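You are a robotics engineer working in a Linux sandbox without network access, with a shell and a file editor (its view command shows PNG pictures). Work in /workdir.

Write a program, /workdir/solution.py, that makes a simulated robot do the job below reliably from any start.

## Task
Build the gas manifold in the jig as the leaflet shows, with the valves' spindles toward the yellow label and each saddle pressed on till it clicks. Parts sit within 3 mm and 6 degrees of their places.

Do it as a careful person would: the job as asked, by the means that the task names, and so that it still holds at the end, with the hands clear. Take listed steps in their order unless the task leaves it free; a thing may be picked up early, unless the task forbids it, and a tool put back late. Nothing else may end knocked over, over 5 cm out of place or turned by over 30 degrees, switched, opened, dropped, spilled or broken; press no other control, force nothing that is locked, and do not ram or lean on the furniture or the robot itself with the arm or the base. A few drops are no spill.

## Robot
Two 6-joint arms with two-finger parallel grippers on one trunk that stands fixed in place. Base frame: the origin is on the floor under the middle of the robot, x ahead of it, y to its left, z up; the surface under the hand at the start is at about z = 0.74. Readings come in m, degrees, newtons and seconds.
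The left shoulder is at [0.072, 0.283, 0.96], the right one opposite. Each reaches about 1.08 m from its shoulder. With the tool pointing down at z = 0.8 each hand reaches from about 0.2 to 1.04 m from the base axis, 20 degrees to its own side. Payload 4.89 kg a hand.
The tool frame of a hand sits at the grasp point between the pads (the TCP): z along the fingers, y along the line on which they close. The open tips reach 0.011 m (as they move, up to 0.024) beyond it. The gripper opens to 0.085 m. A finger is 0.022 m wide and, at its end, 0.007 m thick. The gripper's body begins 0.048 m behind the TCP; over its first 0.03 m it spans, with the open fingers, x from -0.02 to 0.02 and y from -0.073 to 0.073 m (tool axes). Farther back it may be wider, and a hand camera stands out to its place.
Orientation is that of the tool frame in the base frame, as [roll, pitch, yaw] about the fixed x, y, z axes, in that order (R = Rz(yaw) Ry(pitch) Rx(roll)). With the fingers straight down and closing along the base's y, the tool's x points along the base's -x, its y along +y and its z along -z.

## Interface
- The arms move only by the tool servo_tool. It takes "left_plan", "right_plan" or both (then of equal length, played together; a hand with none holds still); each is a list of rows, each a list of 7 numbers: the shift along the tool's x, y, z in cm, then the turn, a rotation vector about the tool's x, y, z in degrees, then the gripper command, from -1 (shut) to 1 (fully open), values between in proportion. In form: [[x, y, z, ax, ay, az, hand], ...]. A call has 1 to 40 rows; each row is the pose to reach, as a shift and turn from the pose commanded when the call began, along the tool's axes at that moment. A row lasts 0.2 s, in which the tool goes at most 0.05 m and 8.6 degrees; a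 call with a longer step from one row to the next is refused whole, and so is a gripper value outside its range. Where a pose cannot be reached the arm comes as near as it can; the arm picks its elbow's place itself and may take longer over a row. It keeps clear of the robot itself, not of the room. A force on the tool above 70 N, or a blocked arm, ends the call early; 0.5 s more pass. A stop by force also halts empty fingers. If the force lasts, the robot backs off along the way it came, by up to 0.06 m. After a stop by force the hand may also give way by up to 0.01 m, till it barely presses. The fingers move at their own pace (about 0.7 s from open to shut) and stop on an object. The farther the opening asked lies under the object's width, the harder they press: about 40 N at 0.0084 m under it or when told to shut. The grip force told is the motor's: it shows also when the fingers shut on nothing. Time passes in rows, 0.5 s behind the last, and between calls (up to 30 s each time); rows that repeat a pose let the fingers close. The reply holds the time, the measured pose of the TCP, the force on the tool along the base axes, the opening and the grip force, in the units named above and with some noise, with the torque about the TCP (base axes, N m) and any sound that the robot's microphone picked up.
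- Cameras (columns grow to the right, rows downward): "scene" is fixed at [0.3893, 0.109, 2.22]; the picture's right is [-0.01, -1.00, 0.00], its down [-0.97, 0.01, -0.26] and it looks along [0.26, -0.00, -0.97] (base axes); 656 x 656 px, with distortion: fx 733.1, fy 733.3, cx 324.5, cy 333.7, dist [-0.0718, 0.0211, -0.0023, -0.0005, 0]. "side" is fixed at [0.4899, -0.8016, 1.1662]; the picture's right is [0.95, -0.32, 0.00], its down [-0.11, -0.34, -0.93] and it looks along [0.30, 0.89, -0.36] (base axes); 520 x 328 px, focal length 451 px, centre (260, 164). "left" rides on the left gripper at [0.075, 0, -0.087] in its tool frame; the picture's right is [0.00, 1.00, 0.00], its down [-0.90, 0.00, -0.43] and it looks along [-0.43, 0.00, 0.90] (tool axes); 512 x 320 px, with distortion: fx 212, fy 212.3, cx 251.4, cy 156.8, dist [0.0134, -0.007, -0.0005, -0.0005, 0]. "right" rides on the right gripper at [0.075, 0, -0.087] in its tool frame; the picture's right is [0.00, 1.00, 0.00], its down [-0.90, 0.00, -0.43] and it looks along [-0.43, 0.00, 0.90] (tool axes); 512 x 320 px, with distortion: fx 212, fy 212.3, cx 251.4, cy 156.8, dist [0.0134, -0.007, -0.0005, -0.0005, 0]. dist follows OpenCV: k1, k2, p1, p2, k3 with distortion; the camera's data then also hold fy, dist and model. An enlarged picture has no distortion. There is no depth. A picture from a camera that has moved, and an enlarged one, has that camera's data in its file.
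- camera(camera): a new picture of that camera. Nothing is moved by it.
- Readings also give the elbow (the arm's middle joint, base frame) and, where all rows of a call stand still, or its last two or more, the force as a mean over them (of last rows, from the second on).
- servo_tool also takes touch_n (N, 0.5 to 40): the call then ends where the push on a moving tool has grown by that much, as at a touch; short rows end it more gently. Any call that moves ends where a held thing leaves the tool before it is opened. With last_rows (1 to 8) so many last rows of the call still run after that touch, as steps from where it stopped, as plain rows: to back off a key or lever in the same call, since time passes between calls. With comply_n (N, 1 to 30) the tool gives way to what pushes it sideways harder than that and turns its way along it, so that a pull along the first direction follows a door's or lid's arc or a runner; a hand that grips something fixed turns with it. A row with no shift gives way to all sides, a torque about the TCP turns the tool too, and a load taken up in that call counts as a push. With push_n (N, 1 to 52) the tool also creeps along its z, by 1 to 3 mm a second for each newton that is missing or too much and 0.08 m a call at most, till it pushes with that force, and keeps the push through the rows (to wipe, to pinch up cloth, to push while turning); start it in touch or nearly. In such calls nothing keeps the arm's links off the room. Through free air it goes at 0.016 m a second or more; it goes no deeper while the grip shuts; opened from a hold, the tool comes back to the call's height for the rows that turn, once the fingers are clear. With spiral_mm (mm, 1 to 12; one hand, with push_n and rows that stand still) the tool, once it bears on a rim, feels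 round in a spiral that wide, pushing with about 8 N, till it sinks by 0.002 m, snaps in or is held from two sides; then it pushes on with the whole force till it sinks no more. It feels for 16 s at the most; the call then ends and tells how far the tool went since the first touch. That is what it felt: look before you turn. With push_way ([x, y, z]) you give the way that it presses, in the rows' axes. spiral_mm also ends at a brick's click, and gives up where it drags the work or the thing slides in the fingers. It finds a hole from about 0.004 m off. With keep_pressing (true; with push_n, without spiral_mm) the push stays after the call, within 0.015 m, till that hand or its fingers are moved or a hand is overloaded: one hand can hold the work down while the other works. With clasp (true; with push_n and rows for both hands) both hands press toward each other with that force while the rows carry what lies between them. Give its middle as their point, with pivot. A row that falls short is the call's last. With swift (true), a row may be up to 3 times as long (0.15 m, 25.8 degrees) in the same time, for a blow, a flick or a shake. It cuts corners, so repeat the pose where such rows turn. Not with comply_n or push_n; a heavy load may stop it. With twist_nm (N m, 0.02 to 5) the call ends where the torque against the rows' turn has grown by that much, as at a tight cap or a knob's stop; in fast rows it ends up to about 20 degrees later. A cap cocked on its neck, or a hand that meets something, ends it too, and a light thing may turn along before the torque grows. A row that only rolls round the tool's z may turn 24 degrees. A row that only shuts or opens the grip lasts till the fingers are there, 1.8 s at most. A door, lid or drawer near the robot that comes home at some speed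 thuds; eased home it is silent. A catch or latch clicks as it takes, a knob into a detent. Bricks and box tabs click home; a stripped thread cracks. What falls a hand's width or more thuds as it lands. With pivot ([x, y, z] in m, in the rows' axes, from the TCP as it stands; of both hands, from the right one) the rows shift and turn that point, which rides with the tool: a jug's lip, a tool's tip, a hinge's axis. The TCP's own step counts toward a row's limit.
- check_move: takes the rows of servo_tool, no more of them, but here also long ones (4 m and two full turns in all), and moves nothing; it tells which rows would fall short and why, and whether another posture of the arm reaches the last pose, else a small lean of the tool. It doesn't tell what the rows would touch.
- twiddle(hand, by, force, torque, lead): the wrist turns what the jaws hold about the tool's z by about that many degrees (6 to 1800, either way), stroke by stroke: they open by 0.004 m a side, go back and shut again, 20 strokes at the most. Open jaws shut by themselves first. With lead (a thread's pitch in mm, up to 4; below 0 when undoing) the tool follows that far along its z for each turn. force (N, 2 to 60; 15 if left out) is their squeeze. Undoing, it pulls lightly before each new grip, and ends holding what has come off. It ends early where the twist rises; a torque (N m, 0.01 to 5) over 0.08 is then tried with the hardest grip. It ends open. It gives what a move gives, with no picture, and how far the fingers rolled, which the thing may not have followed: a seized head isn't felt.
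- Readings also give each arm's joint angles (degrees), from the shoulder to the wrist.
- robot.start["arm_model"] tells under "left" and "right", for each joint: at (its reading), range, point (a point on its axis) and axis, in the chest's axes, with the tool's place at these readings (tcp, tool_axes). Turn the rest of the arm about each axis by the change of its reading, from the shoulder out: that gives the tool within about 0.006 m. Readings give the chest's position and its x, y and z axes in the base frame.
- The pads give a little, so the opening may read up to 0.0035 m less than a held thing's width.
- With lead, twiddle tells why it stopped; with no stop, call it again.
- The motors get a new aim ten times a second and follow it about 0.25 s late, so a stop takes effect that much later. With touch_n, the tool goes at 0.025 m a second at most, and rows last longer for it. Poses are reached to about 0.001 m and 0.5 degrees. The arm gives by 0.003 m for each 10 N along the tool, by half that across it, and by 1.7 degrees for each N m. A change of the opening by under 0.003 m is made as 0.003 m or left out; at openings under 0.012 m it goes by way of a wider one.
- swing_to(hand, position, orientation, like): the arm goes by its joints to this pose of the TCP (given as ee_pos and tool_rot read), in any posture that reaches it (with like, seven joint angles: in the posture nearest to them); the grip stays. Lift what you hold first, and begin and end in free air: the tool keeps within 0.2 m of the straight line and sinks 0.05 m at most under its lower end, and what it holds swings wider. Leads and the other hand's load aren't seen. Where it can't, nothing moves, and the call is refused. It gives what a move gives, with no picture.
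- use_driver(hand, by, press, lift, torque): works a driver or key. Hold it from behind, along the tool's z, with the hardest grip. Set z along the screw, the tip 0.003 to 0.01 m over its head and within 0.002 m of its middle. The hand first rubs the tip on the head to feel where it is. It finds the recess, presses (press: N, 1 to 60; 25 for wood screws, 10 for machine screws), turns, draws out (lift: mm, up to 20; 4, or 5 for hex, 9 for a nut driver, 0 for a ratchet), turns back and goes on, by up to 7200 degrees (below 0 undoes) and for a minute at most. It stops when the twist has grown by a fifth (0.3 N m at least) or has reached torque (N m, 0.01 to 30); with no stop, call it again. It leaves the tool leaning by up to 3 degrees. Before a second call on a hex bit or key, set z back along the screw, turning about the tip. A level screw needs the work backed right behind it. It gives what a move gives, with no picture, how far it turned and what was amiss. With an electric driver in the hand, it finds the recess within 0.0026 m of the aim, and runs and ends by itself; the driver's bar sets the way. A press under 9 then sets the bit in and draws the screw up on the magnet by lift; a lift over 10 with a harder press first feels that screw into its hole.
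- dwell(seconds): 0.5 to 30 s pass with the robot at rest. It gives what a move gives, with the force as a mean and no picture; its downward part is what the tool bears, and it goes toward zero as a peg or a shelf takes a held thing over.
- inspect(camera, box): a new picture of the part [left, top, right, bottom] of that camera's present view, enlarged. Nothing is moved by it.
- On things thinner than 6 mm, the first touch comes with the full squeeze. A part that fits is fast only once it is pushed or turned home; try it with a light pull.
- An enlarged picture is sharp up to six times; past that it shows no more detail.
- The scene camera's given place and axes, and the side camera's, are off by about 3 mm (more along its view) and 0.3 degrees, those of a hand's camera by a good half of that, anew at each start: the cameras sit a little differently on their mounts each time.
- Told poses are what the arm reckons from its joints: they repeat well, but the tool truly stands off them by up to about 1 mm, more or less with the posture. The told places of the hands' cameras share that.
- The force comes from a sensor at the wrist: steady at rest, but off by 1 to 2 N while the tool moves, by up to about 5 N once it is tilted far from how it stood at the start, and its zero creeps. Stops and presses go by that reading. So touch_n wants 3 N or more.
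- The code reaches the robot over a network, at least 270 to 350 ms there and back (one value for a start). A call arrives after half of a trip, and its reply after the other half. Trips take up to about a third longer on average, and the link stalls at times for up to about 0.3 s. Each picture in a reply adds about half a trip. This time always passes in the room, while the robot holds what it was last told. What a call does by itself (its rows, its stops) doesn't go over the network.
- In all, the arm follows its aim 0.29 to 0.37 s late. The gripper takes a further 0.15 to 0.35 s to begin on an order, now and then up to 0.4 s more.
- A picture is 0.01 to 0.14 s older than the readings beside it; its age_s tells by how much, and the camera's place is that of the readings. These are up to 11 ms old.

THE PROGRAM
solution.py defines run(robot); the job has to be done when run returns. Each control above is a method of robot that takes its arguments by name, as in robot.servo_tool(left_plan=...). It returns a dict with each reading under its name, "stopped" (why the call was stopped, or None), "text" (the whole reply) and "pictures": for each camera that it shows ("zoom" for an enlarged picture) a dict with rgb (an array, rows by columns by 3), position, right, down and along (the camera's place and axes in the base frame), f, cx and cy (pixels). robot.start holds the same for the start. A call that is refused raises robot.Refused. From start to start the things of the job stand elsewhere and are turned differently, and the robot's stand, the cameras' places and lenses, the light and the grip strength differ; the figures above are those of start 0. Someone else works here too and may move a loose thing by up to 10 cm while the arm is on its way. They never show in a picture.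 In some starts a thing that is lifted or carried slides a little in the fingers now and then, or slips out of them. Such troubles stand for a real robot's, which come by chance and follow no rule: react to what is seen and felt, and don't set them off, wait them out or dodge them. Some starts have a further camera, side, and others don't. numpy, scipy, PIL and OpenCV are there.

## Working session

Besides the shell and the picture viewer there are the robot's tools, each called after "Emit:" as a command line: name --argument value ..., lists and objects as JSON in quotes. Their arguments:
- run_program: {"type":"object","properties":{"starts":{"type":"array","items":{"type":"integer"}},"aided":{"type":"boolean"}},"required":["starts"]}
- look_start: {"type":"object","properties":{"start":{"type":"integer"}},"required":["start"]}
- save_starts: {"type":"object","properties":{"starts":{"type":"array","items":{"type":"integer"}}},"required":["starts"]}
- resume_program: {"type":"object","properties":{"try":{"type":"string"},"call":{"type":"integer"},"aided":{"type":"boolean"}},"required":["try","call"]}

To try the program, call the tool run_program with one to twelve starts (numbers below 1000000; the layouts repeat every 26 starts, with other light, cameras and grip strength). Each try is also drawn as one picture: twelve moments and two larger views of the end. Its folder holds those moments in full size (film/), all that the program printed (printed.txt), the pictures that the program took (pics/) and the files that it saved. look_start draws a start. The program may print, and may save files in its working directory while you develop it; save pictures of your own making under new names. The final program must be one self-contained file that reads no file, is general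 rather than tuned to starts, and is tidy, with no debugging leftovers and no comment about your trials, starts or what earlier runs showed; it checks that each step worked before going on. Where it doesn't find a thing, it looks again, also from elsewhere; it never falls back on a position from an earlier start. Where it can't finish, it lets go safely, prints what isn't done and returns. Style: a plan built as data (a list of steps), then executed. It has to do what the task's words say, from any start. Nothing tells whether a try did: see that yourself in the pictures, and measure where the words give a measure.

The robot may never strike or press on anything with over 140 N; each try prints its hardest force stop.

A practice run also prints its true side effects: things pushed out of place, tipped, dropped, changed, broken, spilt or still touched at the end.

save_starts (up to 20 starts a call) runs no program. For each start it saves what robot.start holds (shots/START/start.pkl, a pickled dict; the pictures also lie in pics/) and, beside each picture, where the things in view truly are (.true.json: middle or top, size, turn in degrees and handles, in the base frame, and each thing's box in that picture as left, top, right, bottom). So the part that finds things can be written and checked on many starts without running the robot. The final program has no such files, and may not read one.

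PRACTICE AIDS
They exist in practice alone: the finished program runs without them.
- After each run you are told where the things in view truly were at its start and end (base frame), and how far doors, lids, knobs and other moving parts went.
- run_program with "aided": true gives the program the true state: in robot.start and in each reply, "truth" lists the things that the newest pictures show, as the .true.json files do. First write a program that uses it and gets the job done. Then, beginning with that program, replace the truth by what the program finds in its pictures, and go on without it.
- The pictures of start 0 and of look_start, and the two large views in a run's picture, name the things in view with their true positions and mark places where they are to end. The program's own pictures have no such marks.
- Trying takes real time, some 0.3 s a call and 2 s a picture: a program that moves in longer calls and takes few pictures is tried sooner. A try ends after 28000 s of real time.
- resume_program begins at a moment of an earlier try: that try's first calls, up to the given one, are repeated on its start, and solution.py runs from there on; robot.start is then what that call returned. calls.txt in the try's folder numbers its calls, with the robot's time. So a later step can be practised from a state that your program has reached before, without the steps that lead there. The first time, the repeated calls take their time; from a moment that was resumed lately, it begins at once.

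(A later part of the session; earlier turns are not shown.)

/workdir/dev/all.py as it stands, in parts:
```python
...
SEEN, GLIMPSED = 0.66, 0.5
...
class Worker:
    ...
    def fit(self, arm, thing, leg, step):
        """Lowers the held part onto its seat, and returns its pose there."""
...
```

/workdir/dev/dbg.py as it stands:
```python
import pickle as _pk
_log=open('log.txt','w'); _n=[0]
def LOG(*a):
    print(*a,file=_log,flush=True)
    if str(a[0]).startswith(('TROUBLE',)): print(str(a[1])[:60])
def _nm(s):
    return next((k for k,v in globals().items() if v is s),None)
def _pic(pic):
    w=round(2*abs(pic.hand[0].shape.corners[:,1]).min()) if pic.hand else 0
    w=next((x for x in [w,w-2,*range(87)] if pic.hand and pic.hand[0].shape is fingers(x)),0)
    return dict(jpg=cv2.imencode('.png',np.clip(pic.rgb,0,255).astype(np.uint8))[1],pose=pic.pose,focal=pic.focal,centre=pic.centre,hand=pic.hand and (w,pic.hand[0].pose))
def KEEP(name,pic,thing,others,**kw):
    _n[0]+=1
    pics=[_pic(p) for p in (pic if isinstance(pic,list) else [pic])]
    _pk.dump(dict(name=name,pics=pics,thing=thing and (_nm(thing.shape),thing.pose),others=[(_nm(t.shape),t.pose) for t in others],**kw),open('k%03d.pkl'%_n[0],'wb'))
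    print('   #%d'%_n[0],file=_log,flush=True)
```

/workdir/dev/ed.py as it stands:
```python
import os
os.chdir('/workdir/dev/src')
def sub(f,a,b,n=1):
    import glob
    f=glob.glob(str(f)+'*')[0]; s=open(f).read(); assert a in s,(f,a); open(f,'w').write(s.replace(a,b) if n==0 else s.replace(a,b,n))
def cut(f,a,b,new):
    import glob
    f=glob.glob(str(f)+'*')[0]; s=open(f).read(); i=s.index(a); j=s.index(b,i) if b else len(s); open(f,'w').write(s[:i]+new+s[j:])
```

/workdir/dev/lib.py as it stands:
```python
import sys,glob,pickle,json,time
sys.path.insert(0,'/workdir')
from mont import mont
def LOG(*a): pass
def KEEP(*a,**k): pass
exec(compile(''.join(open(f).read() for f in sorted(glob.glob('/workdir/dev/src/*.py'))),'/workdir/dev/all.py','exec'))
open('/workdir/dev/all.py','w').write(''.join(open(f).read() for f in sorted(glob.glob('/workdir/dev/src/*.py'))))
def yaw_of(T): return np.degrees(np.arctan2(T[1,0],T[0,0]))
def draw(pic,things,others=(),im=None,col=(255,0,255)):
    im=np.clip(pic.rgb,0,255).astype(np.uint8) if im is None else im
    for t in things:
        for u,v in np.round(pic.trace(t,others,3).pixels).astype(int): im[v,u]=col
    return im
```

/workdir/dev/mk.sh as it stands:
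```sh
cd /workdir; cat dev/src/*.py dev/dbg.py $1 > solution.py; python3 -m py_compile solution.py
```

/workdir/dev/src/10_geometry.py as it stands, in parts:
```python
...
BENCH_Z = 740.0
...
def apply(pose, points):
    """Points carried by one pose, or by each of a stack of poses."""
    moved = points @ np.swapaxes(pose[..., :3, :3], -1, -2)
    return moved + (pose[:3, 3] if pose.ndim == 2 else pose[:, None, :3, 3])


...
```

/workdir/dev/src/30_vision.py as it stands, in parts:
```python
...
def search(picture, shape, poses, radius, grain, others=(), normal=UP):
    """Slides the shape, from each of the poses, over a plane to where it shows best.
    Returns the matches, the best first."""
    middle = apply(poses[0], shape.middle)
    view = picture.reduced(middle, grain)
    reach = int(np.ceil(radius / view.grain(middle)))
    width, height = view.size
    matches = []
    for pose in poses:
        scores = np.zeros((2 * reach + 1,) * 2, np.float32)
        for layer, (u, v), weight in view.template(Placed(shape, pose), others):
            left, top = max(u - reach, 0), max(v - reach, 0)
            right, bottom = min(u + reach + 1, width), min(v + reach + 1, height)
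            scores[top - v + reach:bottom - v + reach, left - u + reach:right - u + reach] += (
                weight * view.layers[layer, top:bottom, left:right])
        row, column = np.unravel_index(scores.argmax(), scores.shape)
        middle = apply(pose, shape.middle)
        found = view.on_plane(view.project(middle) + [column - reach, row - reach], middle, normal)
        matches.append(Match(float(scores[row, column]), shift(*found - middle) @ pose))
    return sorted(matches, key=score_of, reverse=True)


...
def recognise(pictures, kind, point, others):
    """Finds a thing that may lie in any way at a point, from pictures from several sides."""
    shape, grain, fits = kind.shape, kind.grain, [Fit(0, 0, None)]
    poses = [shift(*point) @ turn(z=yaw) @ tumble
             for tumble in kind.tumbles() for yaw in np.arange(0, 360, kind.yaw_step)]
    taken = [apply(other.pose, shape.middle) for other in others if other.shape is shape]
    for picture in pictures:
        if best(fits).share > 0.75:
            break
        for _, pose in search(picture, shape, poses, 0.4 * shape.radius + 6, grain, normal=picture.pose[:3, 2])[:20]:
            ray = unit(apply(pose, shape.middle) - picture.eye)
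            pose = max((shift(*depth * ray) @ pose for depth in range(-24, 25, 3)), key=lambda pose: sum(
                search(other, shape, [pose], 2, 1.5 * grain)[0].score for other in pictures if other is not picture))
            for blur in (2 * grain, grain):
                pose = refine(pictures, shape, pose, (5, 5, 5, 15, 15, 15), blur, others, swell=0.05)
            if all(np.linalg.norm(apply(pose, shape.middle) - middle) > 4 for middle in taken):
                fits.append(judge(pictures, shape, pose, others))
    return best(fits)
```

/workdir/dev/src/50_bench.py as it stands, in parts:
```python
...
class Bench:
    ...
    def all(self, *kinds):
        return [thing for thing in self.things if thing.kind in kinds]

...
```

```bash
cd /workdir; cat dev/src/70* dev/src/80*
```

```text
# ---------------------------------------------------------------- planning

HOVER = 45.0
GAP = 12.0
CLUTTER_HEIGHT = 90.0
LEG_COST = 4.0
Leg = namedtuple("Leg", "cost side grip width start end twin final")


def way_in(tool):
    """The line, as near to upright as the pads allow, on which the open hand comes and goes."""
    return unit(UP - tool[:3, 1] * tool[2, 1])


class Relief:
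    """How high the bench is at each place, grown by the margins that fingers, hand and arm need."""

    def __init__(self, bench, without=None):
        heights = np.float32(BENCH_Z + CLUTTER_HEIGHT * (bench.clutter & ~bench.bare))
        for thing in bench.things:
            if thing is not without:
                points = apply(thing.pose, thing.shape.skin(1.0 if thing.shape.radius < 60 else 2.0))
                np.maximum.at(heights, cells(points), np.float32(points[:, 2]))
        if without is not None:
            points = apply(without.pose, without.shape.skin(0.7))
            under = cells(points)
            heights[under] = np.where(abs(heights[under] - points[:, 2].min()) < 2.5, BENCH_Z, heights[under])
        self.tight, self.roomy, self.wide = (cv2.dilate(heights, disc(margin)) for margin in (2, 5, 9))
        self.far = cv2.dilate(heights, np.ones((101, 101), np.uint8))
        self.free = bench.top & (self.roomy < BENCH_Z + 0.5) & cv2.dilate(np.uint8(bench.bare), disc(15)).astype(bool)
        if without is not None:
            self.free[cells(apply(without.pose, without.shape.skin(1.0)))] |= without.pose[2, 3] < BENCH_Z + 40

    @staticmethod
    def room(heights, poses, points):
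        """For each pose, how far the lowest of the points that it carries is above the heights."""
        rooms = [np.zeros(0)]
        for start in range(0, len(poses), 400):
            carried = apply(np.float32(poses[start:start + 400]), np.float32(points))
            rooms.append((carried[..., 2] - heights[cells(carried)]).min(1))
        return np.concatenate(rooms)

    def arm_room(self, links):
        return (links[..., 2] - self.far[cells(links)]).min(1) - 62

    def hand_costs(self, tools, width):
        """What it costs to have the hand, open or shut on that width, at each of these poses."""
        widths = round(width), round(width + GAP)
        tips = np.concatenate([fingers(opening).corners for opening in widths])
        costs = np.full(len(tools), np.inf)
        index = np.flatnonzero(self.room(self.tight, tools, tips) > 0.9)
        body = self.room(self.wide, tools[index], hand_body(widths[1]).skin(14))
        index, body = index[body > 4], body[body > 4]
        skin = np.concatenate([tips, *(fingers(opening).skin(5) for opening in widths)])
        tight, roomy = (self.room(heights, tools[index], skin) for heights in (self.tight, self.roomy))
        costs[index] = np.where(tight > 0.9, ramp(tight, 2.5, 0.9) + 0.7 * ramp(roomy, 0.9, -3) + ramp(body, 14, 4), np.inf)
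        return costs

    def tool_costs(self, tools, widths):
        """What it costs the left and the right arm to work at each of these tool poses."""
        costs = np.full((2, len(tools)), np.inf)
        index = np.flatnonzero(tools[:, 2, 2] < -0.48)
        near = tools[index]
        tilt = np.degrees(np.arccos(np.clip(-near[:, 2, 2], -1, 1)))
        style = 0.8 * (tilt / 45) ** 2 + 3 * abs(near[:, 2, 1]) + ramp(near[:, 2, 0], 0.2, -0.8)
        for row, side in enumerate(SIDES):
            joints, links = posture(side, near)
            room = np.minimum(joint_room(joints), joint_room(posture(side, shift(z=HOVER) @ near)[0]))
            clear = self.arm_room(links)
            costs[row, index] = np.where((room > 0) & (clear > 0), style + ramp(room, 14, 0) + ramp(clear, 20, 0), np.inf)
        for width in np.unique(widths):
            index = np.flatnonzero((widths == width) & (costs.min(0) < np.inf))
            costs[:, index] += self.hand_costs(tools[index], width)
        return costs

    def grip_costs(self, kind, pose, grips, widths):
        """For each arm and grip on a part at a pose: the cost, and the twin of the pose that gives it."""
        tools = (pose @ np.array(kind.twins))[:, None] @ grips
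        costs = self.tool_costs(tools.reshape(-1, 4, 4), np.tile(widths, len(tools)))
        costs = costs.reshape(2, len(tools), -1)
        return costs.min(1), costs.argmin(1)

    def stops(self, kind, start, goal):
        """Free places on the bench, the handiest first, each as the poses that the part could take there."""
        room = cv2.distanceTransform(np.pad(np.uint8(self.free), 1), cv2.DIST_L2, 5)[1:-1:10, 1:-1:10]
        places = np.stack(np.indices(room.shape), -1) * 10 + BENCH_AREA[0]
        reach = np.minimum(*(np.linalg.norm(places - shoulder(side)[:2], axis=2) for side in BOTH))
        detour = sum(np.linalg.norm(places - pose[:2, 3], axis=2) for pose in (start, goal))
        costs = np.where(room > 42, detour / 500 + 2 * ramp(room, 90, 42) + 4 * ramp(reach, 820, 1020), np.inf)
        yaws = [0] if kind.yaw_step == 360 else range(0, 360, 30)
        while costs.min() < np.inf:
            best = np.unravel_index(costs.argmin(), costs.shape)
            poses = [shift(*places[best], BENCH_Z) @ turn(z=yaw) @ rest
                     for tipping, rest in kind.rests if tipping > 20 for yaw in yaws]
            yield costs[best], [pose for pose in poses if self.free[cells(apply(pose, kind.shape.skin(5)))].all()]
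            costs[np.linalg.norm(places - places[best], axis=2) < 90] = np.inf

    def path(self, side, start, end, opening, load=np.zeros((0, 3))):
        """Rows from one pose in free air to another, over everything between; load: points in the hand."""
        opening = round(opening)
        points = np.concatenate([fingers(opening).skin(5), hand_body(opening).skin(14), load])
        for rise in (0, 25, 50, 80, 120, 160, 210, 260):
            height = max(start[2, 3], end[2, 3]) + rise
            for ends in ([(start, end)] if rise == 0 else []) + [[raised(side, pose, height) for pose in (start, end)]]:
                rows = swing(side, *ends)
                joints = posture(side, np.array([ends[0], *rows]))[0]
                shares = np.linspace(0, len(rows), 5 * len(rows) + 1)
                tools = tool_poses(side, np.stack([np.interp(shares, range(len(joints)), q) for q in joints.T], 1))
                if self.room(self.wide, tools, points).min() > 14 and self.arm_room(posture(side, tools)[1]).min() > 0:
                    return ([*straight(start, ends[0]), ends[0]] * (ends[0] is not start) + rows
                            + [ends[1], *straight(ends[1], end)] * (ends[1] is not end))
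        raise Trouble("no free way for the arm")


def raised(side, pose, height):
    """The pose at a greater height, drawn toward the shoulder as far as the arm needs."""
    if height - pose[2, 3] < 1:
        return pose
    inward = unit((shoulder(side) - pose[:3, 3]) * [1, 1, 0])
    for pull in range(0, 200, 10):
        higher = shift(*pull * inward + (height - pose[2, 3]) * UP) @ pose
        if posture(side, higher[None])[0][0, 2] > 8:
            break
    return higher


class Planner:
    """Finds the first leg of the cheapest way to bring a part to a goal.
    Shunned are the (side, tool pose) pairs with which it has failed before."""

    def __init__(self, bench, thing, goal, shunned):
        self.thing, self.kind, self.relief = thing, thing.kind, Relief(bench, thing)
        self.stops = self.relief.stops(self.kind, thing.pose, goal)
        self.ends, self.tolls = [goal], [0.0]
        self.grips = grips = self.kind.grips()
        self.take, twins = self.relief.grip_costs(self.kind, thing.pose, grips.poses, grips.widths)
        self.put = self.relief.grip_costs(self.kind, goal, grips.poses, grips.widths)[0]
        self.starts = thing.pose @ np.array(self.kind.twins)[twins]
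        for side, tool in shunned:
            tools = self.starts[SIDES.index(side)] @ grips.poses
            self.take[SIDES.index(side)] += 3 * ((np.linalg.norm(tools[:, :3, 3] - tool[:3, 3], axis=1) < 30)
                                                 & ((tools[:, :3, :3] * tool[:3, :3]).sum((1, 2)) > 2.9))

    def add_stops(self, count):
        for _, (toll, poses) in zip(range(count), self.stops):
            self.ends += poses
            self.tolls += [toll] * len(poses)

    def promising(self):
        """Of each family of grips, those that are best for taking, for putting, and for both."""
        chosen = set()
        for costs in np.concatenate([self.take, self.put, self.take + self.put]) + self.grips.costs:
            order = np.argsort(costs)[:np.isfinite(costs).sum()]
            chosen.update(order[np.unique(self.grips.families[order], return_index=True)[1]])
        return np.array(sorted(chosen), int)

    def first_leg(self, thorough=False):
        """The first of up to three legs by way of the stops added so far, or None."""
        if self.take.min() == np.inf:
            return None
        chosen = self.promising()
        if thorough:
            chosen = np.union1d(chosen, np.arange(0, len(self.grips.costs), 3))
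        poses, widths, own, _ = (field[chosen] for field in self.grips)
        costs = np.array([self.put[:, chosen]]
                         + [self.relief.grip_costs(self.kind, end, poses, widths)[0] for end in self.ends[1:]])
        to_go = np.array([0] + [np.inf] * (len(costs) - 1))
        for _ in range(2):
            held = (costs + to_go[:, None, None]).min(0) + own
            to_go[1:] = LEG_COST + np.array(self.tolls[1:]) + (costs[1:] + held).min((1, 2), initial=np.inf)
        totals = self.take[:, chosen] + own + costs + to_go[:, None, None]
        if totals.min() == np.inf:
            return None
        end, row, grip = np.unravel_index(totals.argmin(), totals.shape)
        leg = Leg(totals.min(), SIDES[row], poses[grip], widths[grip], self.starts[row, chosen[grip]], None, None, None)
        return self.ending(leg, end)[1]

    def ending(self, leg, end):
        """The cost of ending a leg at one of the ends, and that leg."""
        costs, twins = self.relief.grip_costs(self.kind, self.ends[end], leg.grip[None], [leg.width])
        row = SIDES.index(leg.side)
        twin = self.kind.twins[twins[row, 0]]
        return costs[row, 0] + self.tolls[end], leg._replace(end=self.ends[end] @ twin, twin=twin, final=end == 0)

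    def set_down(self, leg):
        """The leg, ended at a stop on the bench instead; None if there is none."""
        self.add_stops(5)
        cost, leg = min((self.ending(leg, end) for end in range(1, len(self.ends))),
                        key=lambda pair: pair[0], default=(np.inf, None))
        return leg if cost < np.inf else None


def plan_leg(bench, things, goal, shunned):
    """Of these parts, the planner and the first leg of the one that is best brought to the goal."""
    planners = [Planner(bench, thing, goal, shunned) for thing in things]
    for stops, thorough in ((0, False), (4, False), (4, True)):
        options = []
        for planner in planners:
            planner.add_stops(stops)
            leg = planner.first_leg(thorough)
            if leg:
                options.append((planner, leg))
                if stops:
                    break
        if options:
            planner, leg = min(options, key=lambda option: option[1].cost)
            if not stops and leg.cost > LEG_COST + 4:
                planner.add_stops(4)
                leg = planner.first_leg()
            return planner, leg
    raise Trouble("no grip can take the part there")


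# ---------------------------------------------------------------- the robot

ROWS_PER_CALL = 20
WIDEST = 85.2


class Link:
    """The robot, with its latest readings and whether it has heard a click."""

    def __init__(self, robot):
        self.robot, self.readings, self.clicked = robot, robot.start, False

    def call(self, control, **arguments):
        try:
            reply = getattr(self.robot, control)(**arguments)
        except self.robot.Refused as refusal:
            raise Trouble(f"{control} was refused: {refusal}") from refusal
        heard = [line for line in reply.get("text", "").splitlines() if line.startswith("heard")]
        self.clicked |= any("snap" in line or "click" in line for line in heard)
        LOG("  !!", heard, str(reply.get("stopped"))[:110]) if heard or reply.get("stopped") and "as was asked" not in reply["stopped"] else 0
        if "left_ee_pos" in reply:
            self.readings = reply
        return reply

    def enlarge(self, camera, plain, points):
        """The camera's data and picture of the part of its view where the points are; None if they are outside."""
        pixels = plain.project(points)
        low, high = np.clip([pixels.min(0), pixels.max(0)], 0, plain.size)
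        if (high - low).min() < 4:
            return None
        half = plain.size / 2 * np.clip(((high - low) / plain.size).max(), 1 / 6, 1)
        middle = np.clip((low + high) / 2, half, plain.size - half)
        box = np.round([*middle - half, *middle + half]).astype(int).tolist()
        return self.call("inspect", camera=camera, box=box)["pictures"]["zoom"]

    def scene_view(self):
        plain = Picture.from_reply(self.robot.start["pictures"]["scene"])
        (x0, y0), (x1, y1) = BENCH_AREA
        half = (x1 - x0) / 4 + 15, (y1 - y0) / 6 + 15
        tiles = [self.enlarge("scene", plain, section(2, BENCH_Z + 10, rect(*half, (x, y))))
                 for x in np.linspace(x0, x1, 5)[1::2] for y in np.linspace(y0, y1, 7)[1::2]]
        return top_view([Picture.from_reply(tile) for tile in tiles if tile])


class Arm:
    def __init__(self, link, name, side):
        self.link, self.name, self.side = link, name, side
        self.opening = WIDEST
        self.plain = Picture.from_reply(link.robot.start["pictures"][name])
        self.mount = inv(self.pose) @ self.plain.pose
        self.parking = shift(360, 580 * side, 970) @ turn(z=25 * side) @ DOWN

    @property
    def pose(self):
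        readings = self.link.readings
        axes = Rotation.from_euler("xyz", readings[self.name + "_tool_rot"], degrees=True).as_matrix()
        return frame(axes, np.array(readings[self.name + "_ee_pos"]) * 1000)

    @property
    def width(self):
        return self.link.readings[self.name + "_gripper_width"] * 1000

    def holds(self, width):
        return abs(self.width - width) < 3

    def play(self, poses, opening=None, touch=None):
        """Goes through the poses, a row each. Returns whether a touch ended it; any other stop is trouble."""
        self.opening = self.opening if opening is None else min(max(opening, 0), WIDEST)
        options = {"touch_n": touch} if touch else {}
        base = self.pose
        for first in range(0, len(poses), ROWS_PER_CALL):
            steps = inv(base) @ np.array(poses[first:first + ROWS_PER_CALL])
            rows = [[*step[:3, 3] / 10, *rotation_of(step), 2 * self.opening / WIDEST - 1] for step in steps]
            stopped = self.link.call("servo_tool", **{self.name + "_plan": np.round(rows, 4).tolist()}, **options)["stopped"]
            if stopped and touch and "as was asked" in stopped:
                return True
            if stopped:
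                raise Trouble(stopped)
            base = base @ steps[-1]
        return False

    def grip(self, opening):
        self.play([self.pose] * 2, opening)

    def go(self, rows, opening=None):
        """Plays rows through free air and checks that the tool got there."""
        self.play([*rows, rows[-1]], opening)
        distance, angle = apart(self.pose, rows[-1])
        if distance > 8 or angle > 3:
            raise Trouble(f"the {self.name} arm fell short by {distance:.0f} mm and {angle:.0f} degrees")

    def move(self, offset):
        self.go(straight(self.pose, shift(*offset) @ self.pose))

    def creep(self, start, end, touch):
        """Goes to the start, then slowly on to the end, unless it touches something first."""
        shares = np.linspace(0, 1, int(apart(start, end)[0] / 2.5) + 2)[1:]
        rows = [shift(*share * (end - start)[:3, 3]) @ start for share in shares]
        return self.play(straight(self.pose, start) + rows, touch=touch)

    def look(self, points):
        """An enlarged picture of the points from the hand's camera."""
        camera = self.pose @ self.mount
        data = self.link.enlarge(self.name, Picture(self.plain.rgb, camera, self.plain.focal, self.plain.centre), points)
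        if data is None:
            raise Trouble("the hand's camera doesn't see the place")
        picture = Picture.from_reply(data, frame(Picture.from_reply(data).pose[:3, :3], camera[:3, 3]))
        picture.hand = [Placed(shape(round(self.width)), self.pose) for shape in (fingers, hand_body)]
        return picture

    def calibrate(self):
        """Finds where the camera sits on the hand, from a picture of the pads."""
        for opening in (55, 40, 70):
            self.grip(opening)
            tool, shape = self.pose, pads(self.width)
            picture = self.look(apply(tool, around(shape, 8)))
            axes, picture.hand = picture.pose[:3, :3], []
            poses = [shift(*depth * axes[:, 2]) @ tool for depth in range(-11, 12, 2)]
            seen = search(picture, shape, poses, 5, 0.4, normal=axes[:, 2])[0].pose
            seen = refine([picture], shape, seen, (3, 3, 5, 0.01, 0.01, 0.01), 0.4, axes=axes, swell=0.01)
            score = search(picture, shape, [seen], 0, 0.4)[0].score
            LOG("calib", self.name, (inv(tool) @ seen)[:3, 3].round(2), round(score, 2))
            if score > 0.3:
                self.mount = shift(*-(inv(tool) @ seen)[:3, 3]) @ self.mount
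                return


def around(shape, margin):
    """The corners of a box round the shape."""
    low, high = shape.corners.min(0) - margin, shape.corners.max(0) + margin
    return np.array([np.where(pick, low, high) for pick in np.ndindex(2, 2, 2)])
```

```bash
cd /workdir; cat dev/src/90*; cat dev/z7.py dev/kv.py
```

```text
# ---------------------------------------------------------------- the work

# Fit a part. seat: its pose in the jig. base: what it is lined up with. The rest are heights over
# the seat: entry, where it may begin to meet things; guided, under which it can only go home;
# drop, where it is let go.
Place = namedtuple("Place", "name kind seat base entry guided drop")
# Press a part that has been placed down to its seat, till it clicks.
Press = namedtuple("Press", "name kind seat")

PLAN = [
    *(Place(f"valve {n} in its nest", VALVE_KIND, shift(x, 0, 16), JIG_KIND, 8, 6, 0)
      for n, x in enumerate(NESTS, 1)),
    *(Place(f"seal {n} on its spigot", SEAL_KIND, shift(x, 0, 42), VALVE_KIND, 10, 7, 4)
      for n, x in enumerate(NESTS, 1)),
    Place("pipe on the valves", PIPE_KIND, shift(z=POST_TOP), JIG_KIND, 24, 6.5, 0),
    *(step for n, x in enumerate(NESTS, 1) for step in (
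        Place(f"saddle {n} over its valve", SADDLE_KIND, shift(x, 0, 37.5), JIG_KIND, 26, 2.3, 0),
        Press(f"saddle {n} pressed till it clicks", SADDLE_KIND, shift(x, 0, 35.8)))),
]
ATTEMPTS = 8
SEEN, GLIMPSED = 0.66, 0.5
STANDING = (8, 8, 1.0, 0.3, 0.3, 6)
FIXED = (5, 5, 0.5, 0.01, 0.01, 0.3)
FREE = (3, 3, 2, 4, 4, 4)
LOOKOUTS = [(LEFT, 700, 470), (LEFT, 960, 470), (LEFT, 860, 50),
            (RIGHT, 700, 0), (RIGHT, 700, -380), (RIGHT, 960, -380)]
YAWS = np.array([turn(z=yaw) @ DOWN for yaw in range(0, 360, 30)])


def nearest_twin(thing, pose):
    """Of the poses that look like this one, the nearest to the thing's."""
    return min(pose @ np.array(thing.kind.twins), key=lambda twin: apart(twin, thing.pose)[1])


def focus(thing, grip):
    """The point of a part that matters for a grip, and how much round it is looked at."""
    return apply(grip, 15 * UP) if thing.shape.radius > 60 else thing.shape.middle, min(thing.shape.radius, 150)


def cube(point, half):
    return point + half * np.concatenate([np.eye(3), -np.eye(3)])


class Worker:
    def __init__(self, robot):
        self.link, self.bench = Link(robot), Bench()
        self.arms = {LEFT: Arm(self.link, "left", LEFT), RIGHT: Arm(self.link, "right", RIGHT)}
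        self.busy = self.arms[LEFT]
        self.shunned = []
        self.stale = True

    # ---- getting about

    def travel(self, arm, pose, opening=None, load=None, grip=None):
        if pose is not arm.parking:
            self.park(self.arms[-arm.side])
            self.busy = arm
        points = apply(inv(grip), load.shape.skin(4)) if load else np.zeros((0, 3))
        width = max(arm.width, opening or 0)
        arm.go(Relief(self.bench, load).path(arm.side, arm.pose, pose, width, points), opening)

    def park(self, *arms):
        for arm in arms or self.arms.values():
            if apart(arm.pose, arm.parking)[0] > 30:
                self.travel(arm, arm.parking)

    def withdraw(self, arm):
        """Opens the fingers and takes the hand up off the part."""
        arm.grip(arm.width + GAP)
        arm.move(HOVER * way_in(arm.pose))

    def step_back(self, arm):
        """Takes the hand up and aside, for a second view that the fingers don't hide."""
        back, inward = (unit(way * [1, 1, 0]) for way in (-arm.pose[:3, 0], shoulder(arm.side) - arm.pose[:3, 3]))
        offsets = [30 * UP + 55 * unit(way) for way in (back + 0.3 * inward, back + inward, inward)]
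        tools = np.array([shift(*offset) @ arm.pose for offset in offsets])
        costs = Relief(self.bench).tool_costs(tools, np.full(3, arm.width))[SIDES.index(arm.side)]
        arm.move(offsets[np.argmin(costs + [0, 1, 2])] if costs.min() < np.inf else 20 * UP)

    def handiest(self, tools, opening, tolls=0):
        """The arm and the one of these tool poses that are best to go to."""
        costs = Relief(self.bench).tool_costs(tools, np.full(len(tools), opening)) + tolls
        costs[SIDES.index(-self.busy.side)] += 1.5
        costs += [apart(self.busy.pose, tool)[1] / 200 for tool in tools]
        if costs.min() == np.inf:
            raise Trouble("neither hand can get to the place")
        row, index = np.unravel_index(costs.argmin(), costs.shape)
        return self.arms[SIDES[row]], tools[index]

    # ---- finding things

    def survey(self, step):
        """Looks over the bench, and from close by wherever a missing part of the step's kind may be."""
        bench, kind, last = self.bench, step.kind, self.busy.pose[:3, 3]
        self.park()
        bench.forget_loose()
        view, content = self.link.scene_view()
        bench.survey(view, content)
        KEEP('survey', view, None, bench.things, content=content)
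        for lookout in LOOKOUTS:
            if not bench.jig:
                self.look_out(*lookout)
        if not bench.jig:
            raise Trouble("no jig was found")
        needed = sum(isinstance(other, Place) and other.kind is kind for other in PLAN)
        examined = []
        for point in self.hiding_places(step, last):
            if len(bench.all(kind)) >= needed:
                break
            known = examined + [thing.middle for thing in bench.loose(kind)]
            if kind is not PIPE_KIND and all(np.linalg.norm((point - other)[:2]) > 30 for other in known):
                examined.append(point)
                self.examine(kind, point)
        if not bench.loose(kind):
            raise Trouble(f"no {kind.name} was found")
        self.stale = False

    def hiding_places(self, step, last):
        """Where a missing part may be. The jig, where it would be in the way, is always searched,
        the rest only as long as there is no other part to go on with."""
        bench = self.bench

        def spots():
            ranked = sorted(bench.spots, key=lambda spot: np.linalg.norm(spot.point - last) / 1000 - spot.score)
            return [spot.point for spot in ranked if step.kind in spot.kinds]

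        yield from filter(bench.on_jig, spots())
        yield apply(bench.jig.pose @ step.seat, step.kind.shape.middle)
        along_jig = [apply(bench.jig.pose, np.array([x, 0, 25])) for x in range(-150, 226, 75)]
        for lookout in (None, *LOOKOUTS):
            if lookout and not bench.loose(step.kind):
                self.look_out(*lookout)
            for point in spots() + sorted(along_jig, key=lambda point: np.linalg.norm(point - last)):
                if not bench.loose(step.kind):
                    yield point

    def look_out(self, side, x, y):
        """Surveys the bench round a place from above it."""
        arm, point = self.arms[side], np.array([x, y, BENCH_Z])
        heading = np.degrees(np.arctan2(*(point - shoulder(side))[1::-1]))
        self.travel(arm, shift(*point + 340 * UP) @ turn(z=heading) @ shift(x=-70) @ DOWN, WIDEST)
        picture = arm.look(section(2, BENCH_Z, rect(160, 230, point[:2])))
        self.bench.survey(*top_view([picture], [picture.silhouette(picture.hand, 8)]))
        KEEP('lookout', picture, None, self.bench.things)

    def look_around(self, point):
        """Pictures of a place from three sides, or from those that a hand can get to."""
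        sighting = turn(y=13) @ shift(-27, 0, -125)
        pictures = []
        for side in (80, 180, 280):
            lines = [frame(self.bench.jig.pose[:3, :3], point) @ turn(z=side) @ turn(y=lean) for lean in (32, 16, 0)]
            tools = np.concatenate([line @ YAWS @ sighting for line in lines])
            try:
                arm, tool = self.handiest(tools, WIDEST, np.repeat([0, 3, 6], len(YAWS)))
                self.travel(arm, tool, WIDEST)
                pictures.append(arm.look(cube(point, 62)))
            except Trouble:
                continue
        return pictures

    def examine(self, kind, point):
        """Notes the part of this kind that lies at or near a point, however it lies."""
        for _ in range(2):
            pictures, near = self.look_around(point), self.bench.near(point, 100)
            stray = stray_point(pictures, kind, point, near) if len(pictures) > 1 else None
            if stray is None:
                KEEP("examine", pictures, None, near, point=point, kind=kind.name)
                return
            if np.linalg.norm(stray - point) < 25:
                break
            point = stray
        fit = recognise(pictures, kind, stray, near)
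        LOG(" examine", kind.name, stray.round(), len(pictures), round(fit.share, 2), round(fit.evidence), fit.pose is not None and (apply(fit.pose, kind.shape.middle).round(1).tolist(), fit.pose[2, :3].round(2).tolist()))
        KEEP("examine", pictures, fit.pose is not None and Placed(kind.shape, fit.pose), near, point=point, kind=kind.name)
        if fit.share > SEEN:
            self.bench.add_examined(Thing(kind, fit.pose))

    # ---- looking closely

    def close_look(self, arm, thing, about, size, slack, satisfies=lambda pose: True):
        """Finds a thing, by what shows of it round one of its points, and notes where it is.
        Unless the first look satisfies, there is a second one from elsewhere."""
        point = apply(thing.pose, about)
        radius = (4 if thing.kind is JIG_KIND else 8) if thing.seen_close else 16
        turns = (0, -7, 7) if thing.shape.radius < 60 and thing.kind.yaw_step < 360 and not thing.built else (0,)
        poses = [turned_about(thing.pose, point, angle * UP) for angle in turns]
        near = self.bench.near(point, size + 20, but=thing)
        pictures, fits = [], []
        for again in (False, True):
            if again:
                self.step_back(arm)
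            pictures.append(arm.look(cube(point, size + radius)))
            fits.append(fit := locate(pictures[-1], thing.kind, poses, radius, slack, near, about=about))
            if again:
                joint = [refine(pictures, thing.shape, pose, slack, thing.kind.grain, near, about=about)
                         for _, _, pose in fits]
                fit = best([fit, *(judge(pictures, thing.shape, pose, near) for pose in joint)])
            LOG(" look", thing.kind.name, round(fit.share, 2), (apply(fit.pose, about) - point).round(1), rotation_of(fit.pose @ inv(thing.pose)).round(1))
            KEEP("look", pictures[-1], Placed(thing.shape, fit.pose), near, prior=thing.pose, about=about)
            if fit.share > SEEN and (again or satisfies(fit.pose)):
                self.bench.correct(thing, fit.pose, about)
                return fit.pose
        self.bench.doubts.append(point)
        raise Trouble(f"the {thing.kind.name} isn't where it was")

    def look_in_hand(self, arm, thing, leg):
        """The grip as it is now, should the part have slid in the fingers."""
        tool, grip = arm.pose, leg.grip
        pose, pinch = tool @ inv(grip), apply(tool, (tip_depth(arm.width) - 6) * UP)
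        picture = arm.look(apply(pose, around(thing.shape, 8)))
        slack = (2.5, 0.4, 2.5, 0.7, thing.kind.wobble, 0.7)
        poses = [turned_about(pose, pinch, k * thing.kind.wobble * tool[:3, 1]) for k in range(-4, 5)]
        fit = locate(picture, thing.kind, poses, 8, slack, axes=tool[:3, :3], normal=picture.pose[:3, 2],
                     about=apply(inv(pose), pinch), tries=6)
        LOG(" hand", round(fit.share, 2), (apply(inv(tool) @ fit.pose @ inv(pose), pinch) - apply(inv(tool), pinch)).round(1), rotation_of(inv(tool) @ fit.pose @ grip).round(1), round(arm.width, 1))
        KEEP("hand", picture, Placed(thing.shape, fit.pose), [], prior=pose, tool=tool)
        if fit.share < GLIMPSED or not arm.holds(leg.width):
            raise Trouble(f"the {thing.kind.name} isn't in the fingers as it should be")
        thing.pose = fit.pose
        return inv(fit.pose) @ tool

    def line_up(self, arm, leg, step):
        """The part's seat, from a look at what it goes into."""
        jig = self.bench.jig
        if step.base is JIG_KIND:
            about = apply(step.seat @ leg.twin @ leg.grip, 20 * UP)
            return self.close_look(arm, jig, about, 160 if step.kind.shape.radius > 60 else 80, FIXED) @ step.seat
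        valve = self.built_at(step.base, step.seat)
        before = valve.pose
        spigot = apply(self.close_look(arm, valve, 26 * UP, 28, STANDING), 26 * UP)
        valve.pose = before
        return frame(jig.pose[:3, :3], spigot)

    def built_at(self, kind, seat):
        return min(self.bench.all(kind), key=lambda thing: apart(thing.pose, self.bench.jig.pose @ seat)[0])

    def is_seated(self, arm, thing, seat, grip):
        """Looks whether the part lies on its seat."""
        points = thing.shape.skin(5)
        points = points[np.linalg.norm(points, axis=1) < 130]

        def home(pose):
            squares = ((apply(pose, points) - apply(seat, points)) ** 2).mean(0)
            return squares[:2].sum() < 2.4 ** 2 and squares[2] < 2.8 ** 2

        return home(self.close_look(arm, thing, *focus(thing, grip), FREE, home))

    # ---- moving a part

    def take(self, arm, thing, leg):
        """Grips the part; False if it lies otherwise than the leg assumed."""
        about, size = focus(thing, leg.grip)
        known = thing.seen_close
        seen = self.close_look(arm, thing, about, size, STANDING)
        distance, angle = apart(seen, leg.start, about)
        if distance > (4 if known else 10) or angle > 7:
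            return False
        tool = seen @ leg.grip
        way = way_in(tool)
        arm.go(straight(arm.pose, shift(*(HOVER - 8) * way) @ tool))
        if arm.creep(shift(*12 * way) @ tool, tool, 6):
            if apart(arm.pose, tool)[0] > 2.5:
                raise Trouble(f"the hand met something on its way to the {thing.kind.name}")
            arm.move(1.5 * way)
        arm.grip(leg.width - thing.kind.squeeze)
        LOG(" shut", round(arm.width, 1), self.link.readings[arm.name + "_grasp_force"], (inv(tool) @ arm.pose)[:3, 3].round(1))
        if not arm.holds(leg.width):
            raise Trouble(f"the fingers didn't shut on the {thing.kind.name} as they should")
        return True

    def lift(self, arm, thing):
        if arm.play([shift(z=rise) @ arm.pose for rise in range(3, 16, 3)], touch=9):
            raise Trouble(f"the {thing.kind.name} is caught on something")

    def lower(self, arm, tool, entry):
        """Lowers the tool to a pose, or till it bears on something; returns the height left."""
        arm.go(straight(arm.pose, shift(z=HOVER - 8) @ tool))
        touched = arm.creep(shift(z=entry + 3) @ tool, shift(z=-1.5) @ tool, 4)
        LOG(" lowered", touched, (arm.pose - tool)[:3, 3].round(1), self.link.readings[arm.name + "_force"])
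        return (arm.pose - tool)[2, 3]

    def fit(self, arm, thing, leg, step):
        """Lowers the held part onto its seat, and returns its pose there."""
        for _ in range(3):
            grip = self.look_in_hand(arm, thing, leg)
            end = self.line_up(arm, leg, step) @ leg.twin
            if self.lower(arm, shift(z=step.drop) @ end @ grip, step.entry - step.drop) + step.drop < step.guided:
                return end
            self.lift(arm, thing)
            arm.go(straight(arm.pose, shift(z=HOVER) @ end @ grip))
        raise Trouble(f"the {thing.kind.name} wouldn't go into its place")

    def carry(self, planner, leg, step):
        """Does one leg. Returns whether the part is now on its seat."""
        arm, thing = self.arms[leg.side], planner.thing
        self.travel(arm, shift(*HOVER * way_in(leg.start @ leg.grip)) @ leg.start @ leg.grip, leg.width + GAP)
        thing.pose = leg.start
        if self.bench.at_seat(step, thing):
            if self.is_seated(arm, thing, nearest_twin(thing, self.bench.jig.pose @ step.seat), leg.grip):
                return True
        if not self.take(arm, thing, leg):
            return False
        self.lift(arm, thing)
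        end = shift(z=step.drop) @ self.bench.jig.pose @ step.seat @ leg.twin if leg.final else leg.end
        try:
            arm.move((HOVER - 15) * UP)
            self.travel(arm, shift(z=HOVER) @ end @ leg.grip, load=thing, grip=leg.grip)
            if leg.final:
                end = self.fit(arm, thing, leg, step)
            else:
                self.lower(arm, end @ self.look_in_hand(arm, thing, leg), 3)
        except Trouble:
            self.put_aside(arm, planner, leg)
            raise
        self.withdraw(arm)
        thing.pose, thing.seen_close = end, True
        return leg.final and self.is_seated(arm, thing, end, leg.grip)

    def put_aside(self, arm, planner, leg):
        """If the part is still in the fingers, feels it down onto the bench."""
        self.link.call("dwell", seconds=1)
        LOG(" aside", arm.holds(leg.width), arm.width, arm.pose[:3, 3].round())
        if arm.holds(leg.width):
            stop = planner.set_down(leg)
            tool = (stop.end if stop else leg.start) @ leg.grip
            arm.move(max(0, BENCH_Z + 130 - arm.pose[2, 3]) * UP + UP)
            self.travel(arm, shift(z=HOVER) @ tool, load=planner.thing, grip=leg.grip)
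            self.lower(arm, tool, 25)

    # ---- the steps

    def place(self, step):
        """Brings a part one leg nearer to the step's seat. Returns whether it is there."""
        bench = self.bench
        if self.stale or not bench.loose(step.kind):
            self.survey(step)
        loose = bench.loose(step.kind)
        loose = ([thing for thing in loose if bench.at_seat(step, thing)]
                 or [thing for thing in loose if bench.on_jig(thing.middle)] or loose)
        planner, leg = plan_leg(bench, loose, shift(z=step.drop) @ bench.jig.pose @ step.seat, self.shunned)
        LOG("LEG t", self.link.readings["time_s"], step.name, "LR"[leg.side < 0], leg.start[:2, 3].round(), "w", leg.width, "c %.1f" % leg.cost, "tilt", np.degrees(np.arcsin([(leg.start @ leg.grip)[2, 0], (leg.end @ leg.grip)[2, 0]])).round(), "" if leg.final else leg.end[:2, 3].round())
        try:
            planner.thing.built = self.carry(planner, leg, step)
        except Trouble:
            self.shunned.append((leg.side, leg.start @ leg.grip))
            raise
        if planner.thing.built:
            planner.thing.pose = bench.jig.pose @ step.seat
        return planner.thing.built

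    def press(self, step):
        """Presses on the part with shut fingers, harder and harder. Returns whether it has clicked."""
        if not self.link.clicked:
            top = apply(self.bench.jig.pose @ step.seat, step.kind.shape.corners.max(0) * UP)
            tools = frame(self.bench.jig.pose[:3, :3], top + tip_depth(0) * UP) @ YAWS[::3]
            arm, above = self.handiest(shift(z=6) @ tools, 0)
            self.travel(arm, shift(z=HOVER - 6) @ above, 0)
            if self.lower(arm, shift(z=-6) @ above, 6) > 5:
                raise Trouble(f"the {step.kind.name} stands too high")
            for force in (22, 30, 38):
                if not self.link.clicked:
                    depths = np.linspace(0, 4 + force / 2, 16)[1:]
                    arm.play([shift(z=-depth) @ arm.pose for depth in depths] + [arm.pose] * 2, touch=force)
                    LOG(" press", force, (arm.pose - above)[2, 3].round(1) + 6)
            arm.move(HOVER * UP)
        return self.link.clicked

    def do(self, step):
        """Works at a step till it is done; raises the last trouble if it can't."""
        action = {Place: self.place, Press: self.press}[type(step)]
        last = Trouble("it wouldn't go into its place")
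        self.link.clicked = False
        for _ in range(ATTEMPTS):
            try:
                if action(step):
                    return
            except Trouble as trouble:
                LOG("TROUBLE", f"{step.name}: {trouble}")
                last, self.stale = trouble, True
                self.free_hands()
        raise last

    def free_hands(self):
        for arm in self.arms.values():
            if arm.pose[2, 3] < BENCH_Z + 150:
                self.withdraw(arm)

    def start(self):
        self.park()
        for arm in self.arms.values():
            arm.calibrate()


def run(robot):
    worker = Worker(robot)
    done = 0
    try:
        worker.start()
        for step in PLAN:
            worker.do(step)
            done += 1
    except Trouble as trouble:
        print(f"Stopped: {trouble}. Not done: {', '.join(step.name for step in PLAN[done:])}.")
    worker.park()
import sys
a=sys.argv[1:]; sys.argv=['x']; __name__='z'
exec(open('/workdir/dev/kv.py').read())
def LOG(*a): print(*a,end=' ')
KS={K.name:K for K in (VALVE_KIND,SADDLE_KIND,SEAL_KIND)}; ims=[]
for s in a:
    r,n=s.split(':'); d=load(glob.glob('/workdir/runs/'+r[:3]+'_start'+r[3:])[0],n); K=KS[d['kind']]; t=time.time(); print(s,K.name,end='')
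    p=stray_point(d['P'],K,d['point'],d['O']); t1=time.time()-t
    if p is None: print(); continue
    f=recognise(d['P'],K,p,d['O'])
    print(p.round(),'%.2f %.0f'%(f.share,f.evidence),f.pose is not None and (apply(f.pose,K.shape.middle).round(1).tolist(),f.pose[2,:3].round(2).tolist()),'%.0f %.0fs'%(t1,time.time()-t))
    d['thing']=f.pose is not None; d['T']=Placed(K.shape,f.pose)
    for pic in d['P']:
        im=render(d,s,pic); cv2.circle(im,tuple(pic.project(p).astype(int).tolist()),4,(255,0,0),-1); ims.append(im)
mont(ims,'/workdir/v/a.png',3,None)
# usage: kv.py run out cols width n1 n2 ...   (viewer for k###.pkl)
exec(open('/workdir/dev/lib.py').read())
def load(run,n):
    d=pickle.load(open(f'{run}/k{int(n):03d}.pkl','rb'))
    if 'pics' not in d:
        ints=[(a,b) for a,b in d['others'] if isinstance(a,int)]
        d['pics']=[dict(d,hand=ints and ints[0])]; d['others']=[(a,b) for a,b in d['others'] if isinstance(a,str)]
    d['P']=[]
    for p in d['pics']:
        pic=Picture(cv2.imdecode(p['jpg'],1),p['pose'],p['focal'],p['centre'])
        if p['hand']: pic.hand=[Placed(s(p['hand'][0]),p['hand'][1]) for s in (fingers,hand_body)]
        d['P'].append(pic)
    d['pic']=d['P'][0]
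    d['O']=[Placed(globals()[a],b) for a,b in d['others']]
    if d['thing']: d['T']=Placed(globals()[d['thing'][0]],d['thing'][1])
    return d
def render(d,n='',pic=None):
    pic=pic or d['pic']
    im=np.clip(pic.rgb,0,255).astype(np.uint8).copy()
    if d['thing']:
        if 'prior' in d: draw(pic,[Placed(d['T'].shape,d['prior'])],d['O']+pic.hand,im,(0,255,255))
        draw(pic,[d['T']],d['O']+pic.hand,im)
    elif d['name']!='examine': draw(pic,d['O'],[],im)
    cv2.putText(im,f"{n} {d['name']}",(5,20),0,0.7,(255,255,0),2)
    return im
if __name__=='__main__':
    run=glob.glob('/workdir/runs/'+sys.argv[1]+'*')[0]
    ds=[(load(run,n),n) for n in sys.argv[5:]]
    mont([render(d,n,p) for d,n in ds for p in d['P']],'/workdir/v/'+sys.argv[2]+'.png',int(sys.argv[3]),int(sys.argv[4]) or None)
```

```bash
cd /workdir; cat > /tmp/e.py <<'E'
exec(open('/workdir/dev/ed.py').read())
sub(30,'''            if all(np.linalg.norm(apply(pose, shape.middle) - middle) > 4 for middle in taken):
                fits.append''','''            middle = apply(pose, shape.middle)
            if (all(np.linalg.norm(middle - other) > 4 for other in taken)
                    and np.linalg.norm(middle - point) < 0.5 * shape.radius + 12
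                    and apply(pose, shape.corners)[:, 2].min() > BENCH_Z - 3):
                fits.append''')
sub(90,'if fit.share > SEEN:\n            self.bench.add_examined','if fit.share > SEEN and fit.evidence > 8 * kind.shape.radius:\n            self.bench.add_examined')
E
python3 /tmp/e.py; sh dev/mk.sh; ls runs | tail -5; nproc
```

```text
015_start5
015_start6
015_start7
016_start0
016_start1
2
```

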